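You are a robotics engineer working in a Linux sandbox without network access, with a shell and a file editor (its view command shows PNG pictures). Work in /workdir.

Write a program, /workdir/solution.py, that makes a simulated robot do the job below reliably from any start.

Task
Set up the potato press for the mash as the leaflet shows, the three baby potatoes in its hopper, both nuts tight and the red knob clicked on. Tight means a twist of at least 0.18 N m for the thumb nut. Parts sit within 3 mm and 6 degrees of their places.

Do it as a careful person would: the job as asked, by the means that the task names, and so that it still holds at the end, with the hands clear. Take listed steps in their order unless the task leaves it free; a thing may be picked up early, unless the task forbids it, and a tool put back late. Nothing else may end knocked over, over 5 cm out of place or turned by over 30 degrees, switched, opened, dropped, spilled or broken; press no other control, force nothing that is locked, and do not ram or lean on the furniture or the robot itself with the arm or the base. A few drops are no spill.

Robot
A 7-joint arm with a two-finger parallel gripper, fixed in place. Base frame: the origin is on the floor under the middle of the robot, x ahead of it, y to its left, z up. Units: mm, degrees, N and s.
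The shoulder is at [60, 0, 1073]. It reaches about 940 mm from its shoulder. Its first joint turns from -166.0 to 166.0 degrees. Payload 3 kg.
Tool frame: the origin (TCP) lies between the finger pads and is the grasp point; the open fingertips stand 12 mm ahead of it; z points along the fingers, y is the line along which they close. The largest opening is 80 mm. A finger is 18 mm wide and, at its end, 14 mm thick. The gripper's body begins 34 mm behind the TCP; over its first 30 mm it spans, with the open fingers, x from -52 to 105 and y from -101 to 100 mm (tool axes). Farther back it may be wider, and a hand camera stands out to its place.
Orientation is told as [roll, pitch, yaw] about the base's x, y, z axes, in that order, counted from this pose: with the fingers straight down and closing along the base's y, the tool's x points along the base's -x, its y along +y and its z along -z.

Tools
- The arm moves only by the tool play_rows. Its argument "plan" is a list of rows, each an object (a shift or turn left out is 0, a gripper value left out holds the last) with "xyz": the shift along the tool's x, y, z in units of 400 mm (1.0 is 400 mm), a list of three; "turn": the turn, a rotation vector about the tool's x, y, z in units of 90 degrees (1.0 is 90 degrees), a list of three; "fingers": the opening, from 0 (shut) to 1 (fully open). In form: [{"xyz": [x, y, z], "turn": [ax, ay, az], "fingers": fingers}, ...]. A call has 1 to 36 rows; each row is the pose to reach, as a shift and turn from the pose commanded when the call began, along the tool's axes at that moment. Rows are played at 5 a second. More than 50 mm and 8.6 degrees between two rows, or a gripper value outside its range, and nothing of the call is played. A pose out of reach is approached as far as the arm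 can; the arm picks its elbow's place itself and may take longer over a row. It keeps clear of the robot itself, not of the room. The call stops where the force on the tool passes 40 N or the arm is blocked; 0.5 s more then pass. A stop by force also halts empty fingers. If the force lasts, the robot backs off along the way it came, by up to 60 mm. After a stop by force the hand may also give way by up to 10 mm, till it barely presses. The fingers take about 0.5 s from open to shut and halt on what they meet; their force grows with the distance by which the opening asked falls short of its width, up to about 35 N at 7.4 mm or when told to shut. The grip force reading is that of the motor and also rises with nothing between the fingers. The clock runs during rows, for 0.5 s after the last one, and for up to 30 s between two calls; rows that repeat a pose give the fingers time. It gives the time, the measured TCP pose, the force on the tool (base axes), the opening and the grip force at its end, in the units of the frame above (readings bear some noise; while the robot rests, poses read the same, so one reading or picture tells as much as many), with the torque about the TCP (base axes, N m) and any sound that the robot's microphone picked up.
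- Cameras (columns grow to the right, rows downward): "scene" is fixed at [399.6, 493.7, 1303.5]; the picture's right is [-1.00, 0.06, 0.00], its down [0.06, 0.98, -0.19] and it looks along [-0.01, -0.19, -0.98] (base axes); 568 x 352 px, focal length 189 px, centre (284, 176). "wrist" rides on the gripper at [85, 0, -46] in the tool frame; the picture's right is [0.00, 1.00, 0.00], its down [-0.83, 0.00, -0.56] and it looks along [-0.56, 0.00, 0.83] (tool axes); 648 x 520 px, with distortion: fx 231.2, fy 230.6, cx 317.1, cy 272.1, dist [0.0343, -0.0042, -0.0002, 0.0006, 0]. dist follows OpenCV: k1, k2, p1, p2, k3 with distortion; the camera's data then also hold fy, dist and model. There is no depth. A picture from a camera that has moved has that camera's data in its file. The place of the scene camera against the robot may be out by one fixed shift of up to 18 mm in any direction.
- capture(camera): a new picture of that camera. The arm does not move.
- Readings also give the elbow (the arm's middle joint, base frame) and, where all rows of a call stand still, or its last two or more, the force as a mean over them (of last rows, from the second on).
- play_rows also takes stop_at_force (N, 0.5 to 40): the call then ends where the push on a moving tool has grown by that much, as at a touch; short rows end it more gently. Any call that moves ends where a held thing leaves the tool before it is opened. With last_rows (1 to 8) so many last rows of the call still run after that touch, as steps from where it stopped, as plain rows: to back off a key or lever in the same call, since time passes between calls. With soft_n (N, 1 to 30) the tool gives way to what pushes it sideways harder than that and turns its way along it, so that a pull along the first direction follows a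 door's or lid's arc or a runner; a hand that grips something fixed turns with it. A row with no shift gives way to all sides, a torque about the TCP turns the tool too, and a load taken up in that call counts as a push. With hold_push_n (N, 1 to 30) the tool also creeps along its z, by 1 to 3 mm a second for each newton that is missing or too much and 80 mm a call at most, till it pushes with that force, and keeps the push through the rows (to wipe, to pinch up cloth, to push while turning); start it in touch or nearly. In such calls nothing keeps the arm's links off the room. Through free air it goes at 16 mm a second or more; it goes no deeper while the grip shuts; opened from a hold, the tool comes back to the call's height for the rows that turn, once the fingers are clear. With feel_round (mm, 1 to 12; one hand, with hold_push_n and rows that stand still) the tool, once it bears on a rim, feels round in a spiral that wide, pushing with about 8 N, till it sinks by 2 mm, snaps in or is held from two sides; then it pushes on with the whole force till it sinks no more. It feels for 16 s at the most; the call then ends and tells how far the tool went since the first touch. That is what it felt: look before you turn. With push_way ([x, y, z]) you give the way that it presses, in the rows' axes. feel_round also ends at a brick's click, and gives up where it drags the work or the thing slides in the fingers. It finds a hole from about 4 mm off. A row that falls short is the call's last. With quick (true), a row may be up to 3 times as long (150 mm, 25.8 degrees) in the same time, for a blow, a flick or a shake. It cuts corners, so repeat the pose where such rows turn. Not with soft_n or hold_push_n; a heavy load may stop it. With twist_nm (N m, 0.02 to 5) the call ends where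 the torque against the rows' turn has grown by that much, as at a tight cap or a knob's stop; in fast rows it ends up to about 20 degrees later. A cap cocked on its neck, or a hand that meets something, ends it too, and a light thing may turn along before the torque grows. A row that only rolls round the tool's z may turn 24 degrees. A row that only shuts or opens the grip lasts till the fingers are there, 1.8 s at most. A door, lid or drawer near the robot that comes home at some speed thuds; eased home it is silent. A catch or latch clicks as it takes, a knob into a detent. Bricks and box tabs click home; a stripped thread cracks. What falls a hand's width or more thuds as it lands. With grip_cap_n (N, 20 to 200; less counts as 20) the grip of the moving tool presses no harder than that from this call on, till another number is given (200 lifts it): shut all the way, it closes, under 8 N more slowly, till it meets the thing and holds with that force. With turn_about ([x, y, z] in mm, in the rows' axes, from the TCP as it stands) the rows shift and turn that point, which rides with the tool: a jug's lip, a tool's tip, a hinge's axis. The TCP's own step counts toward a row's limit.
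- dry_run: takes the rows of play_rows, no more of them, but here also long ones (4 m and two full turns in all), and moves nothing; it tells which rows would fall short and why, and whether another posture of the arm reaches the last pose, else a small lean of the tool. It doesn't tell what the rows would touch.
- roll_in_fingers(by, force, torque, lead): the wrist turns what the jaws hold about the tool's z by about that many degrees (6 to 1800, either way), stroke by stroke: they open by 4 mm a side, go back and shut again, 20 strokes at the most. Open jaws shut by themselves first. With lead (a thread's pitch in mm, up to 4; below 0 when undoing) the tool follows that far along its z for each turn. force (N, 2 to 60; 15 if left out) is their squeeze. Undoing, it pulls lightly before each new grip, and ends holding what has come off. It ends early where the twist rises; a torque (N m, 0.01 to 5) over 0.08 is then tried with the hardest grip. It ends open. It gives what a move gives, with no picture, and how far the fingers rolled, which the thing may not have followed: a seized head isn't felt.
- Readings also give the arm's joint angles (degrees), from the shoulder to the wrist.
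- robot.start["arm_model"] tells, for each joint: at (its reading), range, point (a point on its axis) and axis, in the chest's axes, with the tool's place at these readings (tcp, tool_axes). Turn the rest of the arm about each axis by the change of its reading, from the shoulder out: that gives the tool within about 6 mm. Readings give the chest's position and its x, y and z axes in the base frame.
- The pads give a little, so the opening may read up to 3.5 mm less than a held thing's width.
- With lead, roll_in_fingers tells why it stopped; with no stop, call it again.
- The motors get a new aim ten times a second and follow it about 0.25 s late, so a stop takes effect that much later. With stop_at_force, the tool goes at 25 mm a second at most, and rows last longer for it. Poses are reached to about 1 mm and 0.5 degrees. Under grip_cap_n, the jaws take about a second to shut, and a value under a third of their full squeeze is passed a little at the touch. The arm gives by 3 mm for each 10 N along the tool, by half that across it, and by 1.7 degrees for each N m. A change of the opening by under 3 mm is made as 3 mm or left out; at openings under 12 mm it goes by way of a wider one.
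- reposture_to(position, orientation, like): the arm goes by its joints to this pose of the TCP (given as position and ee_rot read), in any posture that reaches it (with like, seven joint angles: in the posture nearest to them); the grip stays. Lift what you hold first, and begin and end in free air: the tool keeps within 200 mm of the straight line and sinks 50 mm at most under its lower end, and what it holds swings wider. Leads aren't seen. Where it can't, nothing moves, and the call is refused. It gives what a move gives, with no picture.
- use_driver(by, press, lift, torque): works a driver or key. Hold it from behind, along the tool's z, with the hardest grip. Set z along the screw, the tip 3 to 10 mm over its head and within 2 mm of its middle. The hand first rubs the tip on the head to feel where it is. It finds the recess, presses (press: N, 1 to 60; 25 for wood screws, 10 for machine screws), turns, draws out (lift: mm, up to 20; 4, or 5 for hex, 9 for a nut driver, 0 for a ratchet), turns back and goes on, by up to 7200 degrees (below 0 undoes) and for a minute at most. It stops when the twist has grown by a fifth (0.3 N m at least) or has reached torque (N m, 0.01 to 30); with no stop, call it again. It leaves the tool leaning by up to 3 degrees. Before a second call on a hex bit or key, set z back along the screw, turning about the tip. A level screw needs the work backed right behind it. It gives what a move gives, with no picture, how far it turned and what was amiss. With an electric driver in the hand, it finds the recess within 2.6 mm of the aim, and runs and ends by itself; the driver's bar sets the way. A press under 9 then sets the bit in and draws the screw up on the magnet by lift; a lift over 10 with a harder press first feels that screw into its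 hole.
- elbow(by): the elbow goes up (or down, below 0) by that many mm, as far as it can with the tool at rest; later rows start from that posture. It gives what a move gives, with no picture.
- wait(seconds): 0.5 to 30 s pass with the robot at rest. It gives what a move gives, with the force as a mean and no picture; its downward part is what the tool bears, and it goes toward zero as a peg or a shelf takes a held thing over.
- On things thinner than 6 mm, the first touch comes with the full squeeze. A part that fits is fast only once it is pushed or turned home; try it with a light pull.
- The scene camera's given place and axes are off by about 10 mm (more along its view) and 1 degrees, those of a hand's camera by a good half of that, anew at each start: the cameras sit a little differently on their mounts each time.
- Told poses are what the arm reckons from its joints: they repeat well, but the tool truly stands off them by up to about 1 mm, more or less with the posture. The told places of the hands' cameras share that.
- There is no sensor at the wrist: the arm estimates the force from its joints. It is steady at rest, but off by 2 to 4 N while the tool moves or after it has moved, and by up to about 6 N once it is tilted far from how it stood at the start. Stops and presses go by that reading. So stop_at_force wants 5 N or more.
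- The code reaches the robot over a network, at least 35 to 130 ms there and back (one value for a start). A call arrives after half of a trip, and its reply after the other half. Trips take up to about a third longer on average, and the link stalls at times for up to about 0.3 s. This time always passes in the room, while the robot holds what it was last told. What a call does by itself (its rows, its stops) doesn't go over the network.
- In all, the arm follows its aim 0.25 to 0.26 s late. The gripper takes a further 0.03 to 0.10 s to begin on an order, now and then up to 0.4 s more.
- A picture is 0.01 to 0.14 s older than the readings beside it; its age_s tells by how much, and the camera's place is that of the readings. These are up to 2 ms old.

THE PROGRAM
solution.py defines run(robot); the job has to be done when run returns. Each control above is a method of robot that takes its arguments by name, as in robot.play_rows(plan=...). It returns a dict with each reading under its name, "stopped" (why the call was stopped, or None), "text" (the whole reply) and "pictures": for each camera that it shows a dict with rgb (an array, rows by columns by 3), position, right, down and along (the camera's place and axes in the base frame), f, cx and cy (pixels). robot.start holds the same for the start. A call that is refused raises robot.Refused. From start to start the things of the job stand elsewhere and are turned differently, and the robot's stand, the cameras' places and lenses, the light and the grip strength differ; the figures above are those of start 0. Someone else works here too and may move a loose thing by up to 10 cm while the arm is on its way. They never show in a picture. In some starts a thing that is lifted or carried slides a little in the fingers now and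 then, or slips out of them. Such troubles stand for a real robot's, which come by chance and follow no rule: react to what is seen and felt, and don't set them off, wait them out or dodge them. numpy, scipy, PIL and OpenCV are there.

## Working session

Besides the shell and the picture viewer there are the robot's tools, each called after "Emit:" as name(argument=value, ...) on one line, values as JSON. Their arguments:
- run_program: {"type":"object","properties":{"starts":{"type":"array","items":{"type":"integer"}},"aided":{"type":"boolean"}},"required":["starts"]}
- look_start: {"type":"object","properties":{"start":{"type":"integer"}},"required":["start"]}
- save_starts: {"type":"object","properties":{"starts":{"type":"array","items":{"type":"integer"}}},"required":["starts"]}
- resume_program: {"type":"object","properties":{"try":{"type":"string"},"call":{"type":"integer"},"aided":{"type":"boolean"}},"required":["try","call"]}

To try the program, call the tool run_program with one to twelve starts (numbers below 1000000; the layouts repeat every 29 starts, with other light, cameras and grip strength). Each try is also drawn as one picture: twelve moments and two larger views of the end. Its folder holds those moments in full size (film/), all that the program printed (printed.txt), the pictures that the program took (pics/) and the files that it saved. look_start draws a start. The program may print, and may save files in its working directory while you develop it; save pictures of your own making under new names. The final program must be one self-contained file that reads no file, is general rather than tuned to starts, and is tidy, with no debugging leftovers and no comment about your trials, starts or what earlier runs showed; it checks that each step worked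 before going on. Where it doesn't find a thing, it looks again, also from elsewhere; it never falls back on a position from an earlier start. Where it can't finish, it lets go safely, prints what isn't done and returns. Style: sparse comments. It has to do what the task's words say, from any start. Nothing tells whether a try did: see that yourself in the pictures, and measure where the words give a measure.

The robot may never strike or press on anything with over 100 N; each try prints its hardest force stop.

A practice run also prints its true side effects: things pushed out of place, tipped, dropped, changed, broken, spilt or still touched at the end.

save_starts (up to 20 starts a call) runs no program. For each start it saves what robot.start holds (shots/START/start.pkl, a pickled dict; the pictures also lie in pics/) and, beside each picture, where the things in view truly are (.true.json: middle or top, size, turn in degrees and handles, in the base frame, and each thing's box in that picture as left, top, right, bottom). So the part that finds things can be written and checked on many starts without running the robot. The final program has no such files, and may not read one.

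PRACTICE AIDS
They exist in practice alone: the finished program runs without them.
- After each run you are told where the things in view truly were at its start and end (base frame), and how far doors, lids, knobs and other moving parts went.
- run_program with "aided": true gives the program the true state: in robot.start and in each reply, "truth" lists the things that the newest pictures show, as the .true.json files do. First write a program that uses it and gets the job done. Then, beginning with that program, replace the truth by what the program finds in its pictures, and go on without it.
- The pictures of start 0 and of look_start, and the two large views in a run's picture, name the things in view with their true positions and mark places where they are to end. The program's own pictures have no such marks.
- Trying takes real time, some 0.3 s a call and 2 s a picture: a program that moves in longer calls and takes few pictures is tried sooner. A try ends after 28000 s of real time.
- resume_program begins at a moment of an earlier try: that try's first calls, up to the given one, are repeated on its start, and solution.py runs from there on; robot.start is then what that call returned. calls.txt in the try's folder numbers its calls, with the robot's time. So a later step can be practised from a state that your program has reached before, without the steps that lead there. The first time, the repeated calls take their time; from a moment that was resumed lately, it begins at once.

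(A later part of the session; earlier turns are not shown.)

Emit:
run_program(starts=[254,255,256,257,258,259,260,261,262,263,264,265])

```text
start 254: the program ran to its end; ended at 1231 s after 560 calls; force stops 1, the hardest at 40 N; side effects: none; picture: runs/045_start254/film.png
truly, at the start (base frame, mm): catch bowl middle [260.0, 748.0, 815.0], turned -45.0 degrees; black spacer middle [462.0, 282.0, 820.0], turned -87.0 degrees; black spacer middle [426.0, 315.0, 820.0], turned -48.0 degrees; hopper cradle middle [663.0, 359.0, 797.0], turned -45.0 degrees; steel hopper middle [370.0, 646.0, 829.0], turned -45.0 degrees; ricing disc middle [110.0, 669.0, 804.0], turned -7.0 degrees; boiled baby potato middle [201.0, 562.0, 806.0], turned -47.0 degrees; boiled baby potato middle [286.0, 569.0, 806.0], turned 23.0 degrees; boiled baby potato middle [282.0, 506.0, 806.0], turned 92.0 degrees; plunger middle [805.0, 137.0, 826.0], turned -178.0 degrees; cross bar middle [581.0, 291.0, 798.0], turned -45.0 degrees; guide bush middle [568.0, 207.0, 801.0], turned -45.0 degrees; thumb nut middle [721.0, 78.0, 787.0], turned -79.0 degrees; thumb nut middle [673.0, 49.0, 787.0], turned 49.0 degrees; palm knob middle [795.0, 279.0, 805.0], turned -45.0 degrees
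truly, at the end (base frame, mm): catch bowl middle [459.0, 459.0, 829.0], turned -55.0 degrees; black spacer middle [512.0, 404.0, 834.0], turned -79.0 degrees; black spacer middle [405.0, 513.0, 834.0], turned -34.0 degrees; hopper cradle middle [459.0, 459.0, 867.0], turned -45.0 degrees; steel hopper middle [459.0, 459.0, 901.0], turned -41.0 degrees; plunger middle [459.0, 459.0, 956.0], turned -134.0 degrees; cross bar middle [458.0, 458.0, 955.0], turned -45.0 degrees; guide bush middle [459.0, 459.0, 960.0], turned -15.0 degrees; thumb nut middle [512.0, 405.0, 968.0], turned 66.0 degrees; thumb nut middle [405.0, 512.0, 968.0], turned 52.0 degrees; palm knob middle [459.0, 459.0, 1005.0], turned 9.0 degrees; press stand middle [458.0, 458.0, 881.0], turned -45.0 degrees; long pastry board middle [458.0, 458.0, 786.0], turned -45.0 degrees; measuring jug middle [728.0, 539.0, 833.0], turned -20.0 degrees

start 255: the program ran to its end; ended at 1160 s after 550 calls; force stops 0; side effects: none; picture: runs/045_start255/film.png
truly, at the start (base frame, mm): catch bowl middle [184.0, 802.0, 812.0], turned 32.0 degrees; black spacer middle [419.0, 282.0, 820.0], turned 137.0 degrees; black spacer middle [480.0, 248.0, 820.0], turned 168.0 degrees; hopper cradle middle [628.0, 324.0, 797.0], turned -45.0 degrees; steel hopper middle [334.0, 610.0, 829.0], turned -45.0 degrees; ricing disc middle [64.0, 650.0, 804.0], turned -70.0 degrees; boiled baby potato middle [166.0, 527.0, 806.0], turned -47.0 degrees; boiled baby potato middle [250.0, 534.0, 806.0], turned 23.0 degrees; boiled baby potato middle [246.0, 471.0, 806.0], turned 92.0 degrees; plunger middle [692.0, 175.0, 838.0], turned -45.0 degrees; cross bar middle [545.0, 255.0, 798.0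], turned -45.0 degrees; guide bush middle [448.0, 214.0, 801.0], turned -47.0 degrees; thumb nut middle [577.0, 127.0, 799.0], turned -45.0 degrees; thumb nut middle [702.0, 47.0, 787.0], turned 60.0 degrees; palm knob middle [800.0, 133.0, 793.0], turned -61.0 degrees; press stand middle [423.0, 423.0, 881.0], turned -45.0 degrees
truly, at the end (base frame, mm): catch bowl middle [425.0, 422.0, 829.0], turned -39.0 degrees; black spacer middle [370.0, 476.0, 834.0], turned 162.0 degrees; black spacer middle [477.0, 368.0, 834.0], turned 172.0 degrees; hopper cradle middle [424.0, 423.0, 867.0], turned -45.0 degrees; steel hopper middle [424.0, 423.0, 901.0], turned -50.0 degrees; plunger middle [424.0, 423.0, 956.0], turned -11.0 degrees; cross bar middle [423.0, 423.0, 955.0], turned -45.0 degrees; guide bush middle [424.0, 423.0, 960.0], turned -36.0 degrees; thumb nut middle [477.0, 369.0, 968.0], turned 6.0 degrees; thumb nut middle [370.0, 477.0, 968.0], turned 113.0 degrees; palm knob middle [424.0, 423.0, 1005.0], turned -27.0 degrees; press stand middle [423.0, 423.0, 881.0], turned -45.0 degrees; long pastry board middle [423.0, 423.0, 786.0], turned -45.0 degrees; measuring jug middle [692.0, 503.0, 833.0], turned -20.0 degrees

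start 256: the program ran to its end; ended at 1061 s after 504 calls; force stops 0; side effects: none; picture: runs/045_start256/film.png
truly, at the start (base frame, mm): catch bowl middle [172.0, 755.0, 815.0], turned 112.0 degrees; black spacer middle [445.0, 270.0, 820.0], turned -105.0 degrees; black spacer middle [490.0, 214.0, 820.0], turned -45.0 degrees; hopper cradle middle [628.0, 324.0, 797.0], turned -45.0 degrees; steel hopper middle [334.0, 610.0, 829.0], turned -45.0 degrees; ricing disc middle [68.0, 641.0, 804.0], turned 115.0 degrees; boiled baby potato middle [166.0, 527.0, 806.0], turned -47.0 degrees; boiled baby potato middle [250.0, 534.0, 806.0], turned 23.0 degrees; boiled baby potato middle [246.0, 471.0, 806.0], turned 92.0 degrees; plunger middle [691.0, 176.0, 838.0], turned -45.0 degrees; cross bar middle [545.0, 255.0, 798.0], turned -45.0 degrees; guide bush middle [532.0, 172.0, 801.0], turned -45.0 degrees; thumb nut middle [703.0, 41.0, 787.0], turned 96.0 degrees; thumb nut middle [619.0, 85.0, 799.0], turned -45.0 degrees; palm knob middle [779.0, 119.0, 793.0], turned -14.0 degrees; press stand middle [423.0, 423.0, 881.0], turned -45.0 degrees
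truly, at the end (base frame, mm): catch bowl middle [422.0, 422.0, 829.0], turned 87.0 degrees; black spacer middle [475.0, 365.0, 834.0], turned -92.0 degrees; hopper cradle middle [423.0, 421.0, 867.0], turned -46.0 degrees; steel hopper middle [423.0, 420.0, 901.0], turned -51.0 degrees; plunger middle [423.0, 421.0, 956.0], turned -11.0 degrees; cross bar middle [422.0, 420.0, 955.0], turned -46.0 degrees; guide bush middle [423.0, 421.0, 960.0], turned -18.0 degrees; thumb nut middle [475.0, 365.0, 968.0], turned 155.0 degrees; thumb nut middle [370.0, 475.0, 968.0], turned 32.0 degrees; palm knob middle [423.0, 421.0, 1005.0], turned 81.0 degrees; press stand middle [422.0, 420.0, 881.0], turned -46.0 degrees; long pastry board middle [423.0, 423.0, 786.0], turned -45.0 degrees; measuring jug middle [692.0, 504.0, 833.0], turned -20.0 degrees; press leaflet middle [468.0, 791.0, 913.0], turned -52.0 degrees

start 257: the program ran to its end; ended at 1186 s after 574 calls; force stops 0; side effects: none; picture: runs/045_start257/film.png
truly, at the start (base frame, mm): catch bowl middle [295.0, 713.0, 815.0], turned -45.0 degrees; black spacer middle [853.0, 231.0, 820.0], turned 21.0 degrees; black spacer middle [464.0, 299.0, 820.0], turned -84.0 degrees; hopper cradle middle [698.0, 324.0, 797.0], turned -45.0 degrees; steel hopper middle [405.0, 610.0, 829.0], turned -45.0 degrees; ricing disc middle [166.0, 624.0, 804.0], turned -139.0 degrees; boiled baby potato middle [236.0, 527.0, 806.0], turned -47.0 degrees; boiled baby potato middle [321.0, 534.0, 806.0], turned 23.0 degrees; boiled baby potato middle [317.0, 471.0, 806.0], turned 92.0 degrees; plunger middle [762.0, 176.0, 838.0], turned -45.0 degrees; cross bar middle [616.0, 256.0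, 798.0], turned -45.0 degrees; guide bush middle [800.0, 103.0, 790.0], turned -122.0 degrees; thumb nut middle [630.0, 435.0, 799.0], turned -131.0 degrees; thumb nut middle [690.0, 85.0, 799.0], turned -45.0 degrees; palm knob middle [750.0, 57.0, 799.0], turned 31.0 degrees; press stand middle [493.0, 423.0, 881.0], turned -45.0 degrees
truly, at the end (base frame, mm): catch bowl middle [494.0, 424.0, 829.0], turned -59.0 degrees; black spacer middle [439.0, 477.0, 834.0], turned -124.0 degrees; black spacer middle [546.0, 369.0, 834.0], turned -85.0 degrees; hopper cradle middle [493.0, 423.0, 867.0], turned -45.0 degrees; steel hopper middle [493.0, 423.0, 901.0], turned -50.0 degrees; plunger middle [494.0, 424.0, 956.0], turned -20.0 degrees; cross bar middle [493.0, 423.0, 955.0], turned 135.0 degrees; guide bush middle [494.0, 423.0, 960.0], turned -81.0 degrees; thumb nut middle [547.0, 369.0, 968.0], turned -115.0 degrees; thumb nut middle [439.0, 477.0, 968.0], turned 47.0 degrees; palm knob middle [494.0, 424.0, 1005.0], turned -15.0 degrees; press stand middle [493.0, 423.0, 881.0], turned -45.0 degrees; long pastry board middle [494.0, 423.0, 786.0], turned -45.0 degrees; measuring jug middle [763.0, 504.0, 833.0], turned -20.0 degrees

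start 258: the program ran to its end; ended at 1091 s after 494 calls; force stops 0; side effects: none; picture: runs/045_start258/film.png
truly, at the start (base frame, mm): catch bowl middle [761.0, 292.0, 815.0], turned -70.0 degrees; black spacer middle [607.0, -156.0, 820.0], turned -83.0 degrees; black spacer middle [598.0, -295.0, 820.0], turned -90.0 degrees; hopper cradle middle [773.0, -315.0, 797.0], turned -90.0 degrees; steel hopper middle [768.0, 95.0, 829.0], turned -90.0 degrees; ricing disc middle [611.0, 331.0, 802.0], turned -5.0 degrees; boiled baby potato middle [590.0, 155.0, 806.0], turned -92.0 degrees; boiled baby potato middle [655.0, 101.0, 806.0], turned -22.0 degrees; boiled baby potato middle [607.0, 59.0, 806.0], turned 47.0 degrees; plunger middle [728.0, -572.0, 826.0], turned 46.0 degrees; cross bar middle [666.0, -305.0, 798.0], turned -90.0 degrees; guide bush middle [598.0, -355.0, 801.0], turned -90.0 degrees; thumb nut middle [634.0, -544.0, 787.0], turned -88.0 degrees; thumb nut middle [556.0, -208.0, 799.0], turned -118.0 degrees; palm knob middle [810.0, -465.0, 805.0], turned -90.0 degrees
truly, at the end (base frame, mm): catch bowl middle [699.0, -100.0, 829.0], turned -102.0 degrees; black spacer middle [698.0, -176.0, 834.0], turned -82.0 degrees; black spacer middle [698.0, -24.0, 834.0], turned -69.0 degrees; hopper cradle middle [698.0, -99.0, 867.0], turned 90.0 degrees; steel hopper middle [699.0, -100.0, 901.0], turned -100.0 degrees; plunger middle [699.0, -101.0, 956.0], turned 76.0 degrees; cross bar middle [698.0, -100.0, 955.0], turned 90.0 degrees; guide bush middle [699.0, -101.0, 960.0], turned -60.0 degrees; thumb nut middle [698.0, -24.0, 968.0], turned 31.0 degrees; thumb nut middle [698.0, -176.0,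 968.0], turned -86.0 degrees; palm knob middle [699.0, -101.0, 1005.0], turned -70.0 degrees; press stand middle [698.0, -100.0, 881.0], turned -90.0 degrees; long pastry board middle [698.0, -100.0, 786.0], turned -90.0 degrees; measuring jug middle [946.0, -234.0, 833.0], turned -65.0 degrees

start 259: the program ran to its end; ended at 1254 s after 625 calls; force stops 0; side effects: none; picture: runs/045_start259/film.png
truly, at the start (base frame, mm): catch bowl middle [296.0, 783.0, 815.0], turned -45.0 degrees; black spacer middle [548.0, 312.0, 820.0], turned -121.0 degrees; black spacer middle [452.0, 332.0, 820.0], turned 138.0 degrees; hopper cradle middle [699.0, 395.0, 797.0], turned -45.0 degrees; steel hopper middle [405.0, 681.0, 829.0], turned -45.0 degrees; ricing disc middle [121.0, 722.0, 803.0], turned -112.0 degrees; boiled baby potato middle [237.0, 598.0, 806.0], turned -47.0 degrees; boiled baby potato middle [321.0, 605.0, 806.0], turned 23.0 degrees; boiled baby potato middle [317.0, 542.0, 806.0], turned 92.0 degrees; plunger middle [762.0, 246.0, 838.0], turned -45.0 degrees; cross bar middle [616.0, 326.0, 798.0], turned -45.0 degrees; guide bush middle [603.0, 243.0, 801.0], turned -45.0 degrees; thumb nut middle [731.0, 91.0, 787.0], turned -22.0 degrees; thumb nut middle [798.0, 163.0, 787.0], turned 112.0 degrees; palm knob middle [831.0, 315.0, 805.0], turned -45.0 degrees; press stand middle [494.0, 494.0, 881.0], turned -45.0 degrees
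truly, at the end (base frame, mm): catch bowl middle [495.0, 492.0, 829.0], turned -61.0 degrees; black spacer middle [546.0, 436.0, 834.0], turned -118.0 degrees; black spacer middle [441.0, 546.0, 834.0], turned 151.0 degrees; hopper cradle middle [493.0, 492.0, 867.0], turned -47.0 degrees; steel hopper middle [494.0, 492.0, 901.0], turned -42.0 degrees; plunger middle [494.0, 491.0, 956.0], turned -11.0 degrees; cross bar middle [493.0, 491.0, 955.0], turned -46.0 degrees; guide bush middle [494.0, 491.0, 960.0], turned -22.0 degrees; thumb nut middle [546.0, 436.0, 968.0], turned -21.0 degrees; thumb nut middle [441.0, 546.0, 968.0], turned 163.0 degrees; palm knob middle [494.0, 491.0, 1005.0], turned -12.0 degrees; press stand middle [493.0, 491.0, 881.0], turned -46.0 degrees; long pastry board middle [494.0, 494.0, 786.0], turned -45.0 degrees; measuring jug middle [763.0, 574.0, 833.0], turned -20.0 degrees

start 260: the program ran to its end; ended at 1061 s after 475 calls; force stops 0; side effects: none; picture: runs/045_start260/film.png
truly, at the start (base frame, mm): catch bowl middle [301.0, 801.0, 815.0], turned -167.0 degrees; black spacer middle [504.0, 286.0, 820.0], turned -74.0 degrees; black spacer middle [674.0, 467.0, 820.0], turned -105.0 degrees; hopper cradle middle [734.0, 359.0, 797.0], turned -45.0 degrees; steel hopper middle [441.0, 646.0, 829.0], turned -45.0 degrees; ricing disc middle [218.0, 656.0, 804.0], turned -45.0 degrees; boiled baby potato middle [272.0, 562.0, 806.0], turned -47.0 degrees; boiled baby potato middle [356.0, 569.0, 806.0], turned 23.0 degrees; boiled baby potato middle [352.0, 506.0, 806.0], turned 92.0 degrees; plunger middle [798.0, 211.0, 838.0], turned -45.0 degrees; cross bar middle [651.0, 291.0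, 798.0], turned -45.0 degrees; guide bush middle [639.0, 207.0, 801.0], turned -45.0 degrees; thumb nut middle [761.0, 75.0, 787.0], turned 4.0 degrees; thumb nut middle [829.0, 98.0, 787.0], turned -180.0 degrees; palm knob middle [866.0, 279.0, 805.0], turned -45.0 degrees; press stand middle [529.0, 458.0, 881.0], turned -45.0 degrees
truly, at the end (base frame, mm): catch bowl middle [529.0, 459.0, 829.0], turned 172.0 degrees; black spacer middle [582.0, 403.0, 834.0], turned -76.0 degrees; black spacer middle [475.0, 512.0, 834.0], turned -78.0 degrees; hopper cradle middle [530.0, 458.0, 867.0], turned -45.0 degrees; steel hopper middle [529.0, 458.0, 901.0], turned -39.0 degrees; plunger middle [529.0, 459.0, 956.0], turned -20.0 degrees; cross bar middle [529.0, 458.0, 955.0], turned -45.0 degrees; guide bush middle [529.0, 458.0, 960.0], turned -20.0 degrees; thumb nut middle [475.0, 512.0, 968.0], turned -6.0 degrees; thumb nut middle [582.0, 404.0, 968.0], turned -116.0 degrees; palm knob middle [529.0, 459.0, 1005.0], turned -21.0 degrees; press stand middle [529.0, 458.0, 881.0], turned -45.0 degrees; long pastry board middle [529.0, 458.0, 786.0], turned -45.0 degrees; measuring jug middle [799.0, 539.0, 833.0], turned -20.0 degrees; press leaflet middle [601.0, 814.0, 913.0], turned -48.0 degrees

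start 261: the program ran to its end; ended at 1087 s after 494 calls; force stops 1, the hardest at 40 N; side effects: none; picture: runs/045_start261/film.png
truly, at the start (base frame, mm): catch bowl middle [366.0, 713.0, 815.0], turned -45.0 degrees; black spacer middle [592.0, 253.0, 820.0], turned -45.0 degrees; black spacer middle [574.0, 219.0, 820.0], turned -150.0 degrees; hopper cradle middle [769.0, 324.0, 797.0], turned -45.0 degrees; steel hopper middle [476.0, 610.0, 829.0], turned -45.0 degrees; ricing disc middle [216.0, 674.0, 804.0], turned 2.0 degrees; boiled baby potato middle [307.0, 527.0, 806.0], turned -47.0 degrees; boiled baby potato middle [392.0, 534.0, 806.0], turned 23.0 degrees; boiled baby potato middle [388.0, 471.0, 806.0], turned 92.0 degrees; plunger middle [833.0, 176.0, 838.0], turned -45.0 degrees; cross bar middle [686.0, 256.0, 798.0], turned -45.0 degrees; guide bush middle [706.0, 439.0, 801.0], turned -69.0 degrees; thumb nut middle [718.0, 128.0, 799.0], turned -45.0 degrees; thumb nut middle [817.0, 45.0, 787.0], turned -96.0 degrees; palm knob middle [901.0, 244.0, 805.0], turned -45.0 degrees
truly, at the end (base frame, mm): catch bowl middle [565.0, 422.0, 829.0], turned -67.0 degrees; black spacer middle [618.0, 369.0, 834.0], turned -29.0 degrees; black spacer middle [511.0, 477.0, 834.0], turned -131.0 degrees; hopper cradle middle [564.0, 422.0, 867.0], turned -45.0 degrees; steel hopper middle [565.0, 423.0, 901.0], turned -50.0 degrees; plunger middle [564.0, 422.0, 956.0], turned 10.0 degrees; cross bar middle [564.0, 423.0, 955.0], turned -45.0 degrees; guide bush middle [564.0, 422.0, 960.0], turned -62.0 degrees; thumb nut middle [510.0, 476.0, 968.0], turned 4.0 degrees; thumb nut middle [618.0, 369.0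, 968.0], turned 42.0 degrees; palm knob middle [564.0, 422.0, 1005.0], turned -20.0 degrees; press stand middle [564.0, 423.0, 881.0], turned -45.0 degrees; long pastry board middle [564.0, 423.0, 786.0], turned -45.0 degrees; measuring jug middle [834.0, 504.0, 833.0], turned -20.0 degrees

start 262: the program ran to its end; ended at 1101 s after 480 calls; force stops 0; side effects: none; picture: runs/045_start262/film.png
truly, at the start (base frame, mm): catch bowl middle [224.0, 711.0, 815.0], turned -118.0 degrees; black spacer middle [451.0, 263.0, 820.0], turned 128.0 degrees; black spacer middle [438.0, 205.0, 820.0], turned -96.0 degrees; hopper cradle middle [663.0, 289.0, 797.0], turned -45.0 degrees; steel hopper middle [370.0, 575.0, 829.0], turned -45.0 degrees; ricing disc middle [97.0, 593.0, 804.0], turned -161.0 degrees; boiled baby potato middle [201.0, 492.0, 806.0], turned -47.0 degrees; boiled baby potato middle [285.0, 499.0, 806.0], turned 23.0 degrees; boiled baby potato middle [282.0, 436.0, 806.0], turned 92.0 degrees; plunger middle [827.0, 82.0, 826.0], turned -51.0 degrees; cross bar middle [580.0, 220.0, 798.0], turned -45.0 degrees; guide bush middle [568.0, 137.0, 801.0], turned -45.0 degrees; thumb nut middle [612.0, 92.0, 799.0], turned -45.0 degrees; thumb nut middle [711.0, -15.0, 787.0], turned 38.0 degrees; palm knob middle [795.0, 209.0, 805.0], turned -45.0 degrees; press stand middle [458.0, 388.0, 881.0], turned -45.0 degrees
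truly, at the end (base frame, mm): catch bowl middle [458.0, 388.0, 829.0], turned -144.0 degrees; black spacer middle [512.0, 333.0, 834.0], turned 129.0 degrees; black spacer middle [405.0, 441.0, 834.0], turned -71.0 degrees; hopper cradle middle [458.0, 389.0, 867.0], turned -45.0 degrees; steel hopper middle [458.0, 388.0, 901.0], turned -50.0 degrees; plunger middle [459.0, 388.0, 956.0], turned -17.0 degrees; cross bar middle [458.0, 388.0, 955.0], turned -45.0 degrees; guide bush middle [458.0, 388.0, 960.0], turned -22.0 degrees; thumb nut middle [404.0, 442.0, 968.0], turned 23.0 degrees; thumb nut middle [512.0, 334.0, 968.0], turned 102.0 degrees; palm knob middle [458.0, 389.0, 1005.0], turned 0.0 degrees; press stand middle [458.0, 388.0, 881.0], turned -45.0 degrees; long pastry board middle [458.0, 388.0, 786.0], turned -45.0 degrees; measuring jug middle [728.0, 468.0, 833.0], turned -20.0 degrees

start 263: the program ran to its end; ended at 1359 s after 655 calls; force stops 0; side effects: none; picture: runs/045_start263/film.png
truly, at the start (base frame, mm): catch bowl middle [798.0, 503.0, 815.0], turned 93.0 degrees; black spacer middle [613.0, -62.0, 820.0], turned -22.0 degrees; black spacer middle [608.0, -3.0, 820.0], turned 35.0 degrees; hopper cradle middle [823.0, -115.0, 797.0], turned -90.0 degrees; steel hopper middle [818.0, 295.0, 829.0], turned -90.0 degrees; ricing disc middle [643.0, 517.0, 804.0], turned 35.0 degrees; boiled baby potato middle [640.0, 355.0, 806.0], turned -92.0 degrees; boiled baby potato middle [705.0, 301.0, 806.0], turned -22.0 degrees; boiled baby potato middle [657.0, 259.0, 806.0], turned 47.0 degrees; plunger middle [763.0, -265.0, 838.0], turned -90.0 degrees; cross bar middle [716.0, -105.0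, 798.0], turned -90.0 degrees; guide bush middle [648.0, -155.0, 801.0], turned -90.0 degrees; thumb nut middle [648.0, -218.0, 799.0], turned -90.0 degrees; thumb nut middle [624.0, -329.0, 792.0], turned 107.0 degrees; palm knob middle [776.0, -377.0, 793.0], turned -12.0 degrees
truly, at the end (base frame, mm): catch bowl middle [748.0, 100.0, 829.0], turned 64.0 degrees; black spacer middle [747.0, 24.0, 834.0], turned -14.0 degrees; black spacer middle [748.0, 176.0, 834.0], turned 58.0 degrees; hopper cradle middle [747.0, 100.0, 867.0], turned -90.0 degrees; steel hopper middle [747.0, 99.0, 901.0], turned -121.0 degrees; plunger middle [748.0, 100.0, 956.0], turned -60.0 degrees; cross bar middle [747.0, 100.0, 955.0], turned -90.0 degrees; guide bush middle [748.0, 100.0, 960.0], turned -98.0 degrees; thumb nut middle [746.0, 24.0, 968.0], turned -30.0 degrees; thumb nut middle [748.0, 176.0, 968.0], turned 70.0 degrees; palm knob middle [748.0, 100.0, 1005.0], turned 39.0 degrees; press stand middle [747.0, 100.0, 881.0], turned -90.0 degrees; long pastry board middle [748.0, 100.0, 786.0], turned -90.0 degrees; measuring jug middle [996.0, -34.0, 833.0], turned -65.0 degrees

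start 264: the program ran to its end; ended at 1030 s after 491 calls; force stops 0; side effects: none; picture: runs/045_start264/film.png
truly, at the start (base frame, mm): catch bowl middle [203.0, 820.0, 812.0], turned -53.0 degrees; black spacer middle [590.0, 458.0, 820.0], turned 29.0 degrees; black spacer middle [418.0, 299.0, 820.0], turned 176.0 degrees; hopper cradle middle [663.0, 359.0, 797.0], turned -45.0 degrees; steel hopper middle [370.0, 646.0, 829.0], turned -45.0 degrees; ricing disc middle [102.0, 705.0, 803.0], turned -141.0 degrees; boiled baby potato middle [201.0, 562.0, 806.0], turned -47.0 degrees; boiled baby potato middle [286.0, 569.0, 806.0], turned 23.0 degrees; boiled baby potato middle [282.0, 506.0, 806.0], turned 92.0 degrees; plunger middle [727.0, 211.0, 838.0], turned -45.0 degrees; cross bar middle [581.0, 291.0, 798.0], turned -45.0 degrees; guide bush middle [475.0, 283.0, 801.0], turned -116.0 degrees; thumb nut middle [759.0, 124.0, 787.0], turned -151.0 degrees; thumb nut middle [723.0, 69.0, 787.0], turned 127.0 degrees; palm knob middle [795.0, 279.0, 805.0], turned -45.0 degrees; press stand middle [458.0, 458.0, 881.0], turned -45.0 degrees
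truly, at the end (base frame, mm): catch bowl middle [459.0, 458.0, 829.0], turned -109.0 degrees; black spacer middle [405.0, 512.0, 834.0], turned 58.0 degrees; black spacer middle [512.0, 403.0, 834.0], turned -178.0 degrees; hopper cradle middle [459.0, 458.0, 867.0], turned -45.0 degrees; steel hopper middle [458.0, 458.0, 901.0], turned -50.0 degrees; plunger middle [458.0, 459.0, 956.0], turned -12.0 degrees; cross bar middle [458.0, 458.0, 955.0], turned -45.0 degrees; guide bush middle [458.0, 459.0, 961.0], turned -105.0 degrees; thumb nut middle [404.0, 512.0, 968.0], turned -134.0 degrees; thumb nut middle [511.0, 404.0, 968.0], turned 162.0 degrees; palm knob middle [457.0, 461.0, 1004.0], turned 10.0 degrees; press stand middle [458.0, 458.0, 881.0], turned -45.0 degrees; long pastry board middle [458.0, 458.0, 786.0], turned -45.0 degrees; measuring jug middle [728.0, 539.0, 833.0], turned -20.0 degrees

start 265: the program ran to its end; ended at 1023 s after 457 calls; force stops 0; side effects: none; picture: runs/045_start265/film.png
truly, at the start (base frame, mm): catch bowl middle [763.0, 295.0, 815.0], turned -90.0 degrees; black spacer middle [594.0, -129.0, 820.0], turned 145.0 degrees; black spacer middle [598.0, -245.0, 820.0], turned -90.0 degrees; hopper cradle middle [773.0, -265.0, 797.0], turned -90.0 degrees; steel hopper middle [768.0, 145.0, 829.0], turned -90.0 degrees; ricing disc middle [636.0, 349.0, 804.0], turned -173.0 degrees; boiled baby potato middle [590.0, 205.0, 806.0], turned -92.0 degrees; boiled baby potato middle [655.0, 151.0, 806.0], turned -22.0 degrees; boiled baby potato middle [607.0, 109.0, 806.0], turned 47.0 degrees; plunger middle [718.0, -521.0, 826.0], turned -78.0 degrees; cross bar middle [666.0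, -255.0, 798.0], turned -90.0 degrees; guide bush middle [576.0, -182.0, 801.0], turned 138.0 degrees; thumb nut middle [598.0, -368.0, 799.0], turned -90.0 degrees; thumb nut middle [598.0, -428.0, 799.0], turned -90.0 degrees; palm knob middle [600.0, -502.0, 793.0], turned -168.0 degrees
truly, at the end (base frame, mm): catch bowl middle [699.0, -51.0, 829.0], turned -110.0 degrees; black spacer middle [698.0, -127.0, 834.0], turned -76.0 degrees; hopper cradle middle [698.0, -51.0, 867.0], turned -90.0 degrees; steel hopper middle [698.0, -51.0, 901.0], turned -100.0 degrees; plunger middle [699.0, -51.0, 956.0], turned -39.0 degrees; cross bar middle [698.0, -50.0, 955.0], turned -90.0 degrees; guide bush middle [698.0, -51.0, 960.0], turned 142.0 degrees; thumb nut middle [698.0, -126.0, 968.0], turned -29.0 degrees; thumb nut middle [698.0, 26.0, 968.0], turned -23.0 degrees; palm knob middle [699.0, -51.0, 1005.0], turned 161.0 degrees; press stand middle [698.0, -50.0, 881.0], turned -90.0 degrees; long pastry board middle [698.0, -50.0, 786.0], turned -90.0 degrees; measuring jug middle [946.0, -184.0, 833.0], turned -65.0 degrees; press leaflet middle [979.0, 163.0, 913.0], turned -92.0 degrees
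```

```bash
cd /workdir && cmp solution.py sol_045.py && echo same && wc solution.py && ls -d runs/045* && for s in 254 261; do echo "== $s"; ls runs/045_start$s; grep -n -i "force\b.*stop\|stopped\|40" runs/045_start$s/calls.txt | head -20; done; head -20 runs/045_start254/calls.txt
```

```text
same
 1669  9831 84097 solution.py
runs/045_start254
runs/045_start255
runs/045_start256
runs/045_start257
runs/045_start258
runs/045_start259
runs/045_start260
runs/045_start261
runs/045_start262
runs/045_start263
runs/045_start264
runs/045_start265
== 254
calls.txt
film
film.png
pics
printed.txt
solution.py
40:40 99.3 s play_rows
65:65 140.1 s play_rows
127:127 240.4 s play_rows
128:128 240.6 s capture
140:140 262.8 s play_rows
175:175 340.9 s play_rows
215:215 402.3 s play_rows
216:216 404.1 s play_rows
217:217 404.2 s capture
218:218 406.0 s play_rows
239:239 440.6 s wait
240:240 441.4 s play_rows
340:340 579.2 s play_rows
400:400 678.2 s play_rows
401:401 680.2 s play_rows
402:402 680.3 s capture
403:403 681.6 s play_rows
404:404 686.6 s play_rows
405:405 686.7 s capture
406:406 690.5 s play_rows
== 261
calls.txt
film
film.png
pics
printed.txt
solution.py
27:27 40.0 s capture
40:40 96.3 s play_rows
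72:72 140.9 s play_rows
140:140 258.2 s capture
189:189 340.3 s play_rows
232:232 400.8 s wait
233:233 402.6 s play_rows
234:234 404.4 s play_rows
235:235 408.8 s play_rows
240:240 415.9 s play_rows
258:258 440.1 s play_rows
340:340 577.1 s play_rows
400:400 817.3 s play_rows
401:401 817.4 s capture
402:402 818.8 s play_rows
403:403 820.8 s play_rows
404:404 821.8 s play_rows
405:405 821.9 s capture
406:406 823.9 s play_rows
407:407 825.4 s play_rows
1 2.9 s play_rows
2 3.0 s capture
3 6.9 s play_rows
4 8.1 s play_rows
5 8.2 s capture
6 10.6 s play_rows
7 10.7 s capture
8 13.0 s play_rows
9 13.1 s capture
10 15.5 s play_rows
11 15.6 s capture
12 17.9 s play_rows
13 17.9 s capture
14 21.2 s play_rows
15 21.3 s capture
16 24.6 s play_rows
17 24.7 s capture
18 27.2 s play_rows
19 27.3 s capture
20 31.0 s play_rows
```

```bash
cd /workdir && grep -n "#" solution.py | head -80; grep -n "open(\|truth\|pickle\|imwrite\|np.save\|np.load" solution.py; grep -n "print(" solution.py
```

```text
85:# ---------------------------------------------------------------- shapes of the parts
184:# Sizes in mm. Heights on the stand count from the board.
213:# Lowest and highest tones (see `tones`), counted from those of the wooden board.
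226:# How many there are of each part, in the order of searching, and the least match that counts as seeing it.
264:# ---------------------------------------------------------------- pictures
480:# ---------------------------------------------------------------- finding things
636:# ---------------------------------------------------------------- the arm
762:# ---------------------------------------------------------------- grasps and clearance
850:        # Keep out of the strip behind the board, where the leaflet and the kitchenware stand.
906:        # Taken nearly by its ends, it does not roll between the fingers and lands as flat as it lay.
947:# ---------------------------------------------------------------- looking, taking and putting down
1356:# ---------------------------------------------------------------- the job
1372:            # They go a third of the way round from each other, or the plunger would tip over on them.
1580:        # A weak grip rides over the knurl before that, and then the peaks of the twist count.
1651:            # A fastener that has taken hold cannot be fetched again.
1667:        print(f'Stopped, as {trouble}. Not done:', ', '.join(step.kind for step in left))
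```

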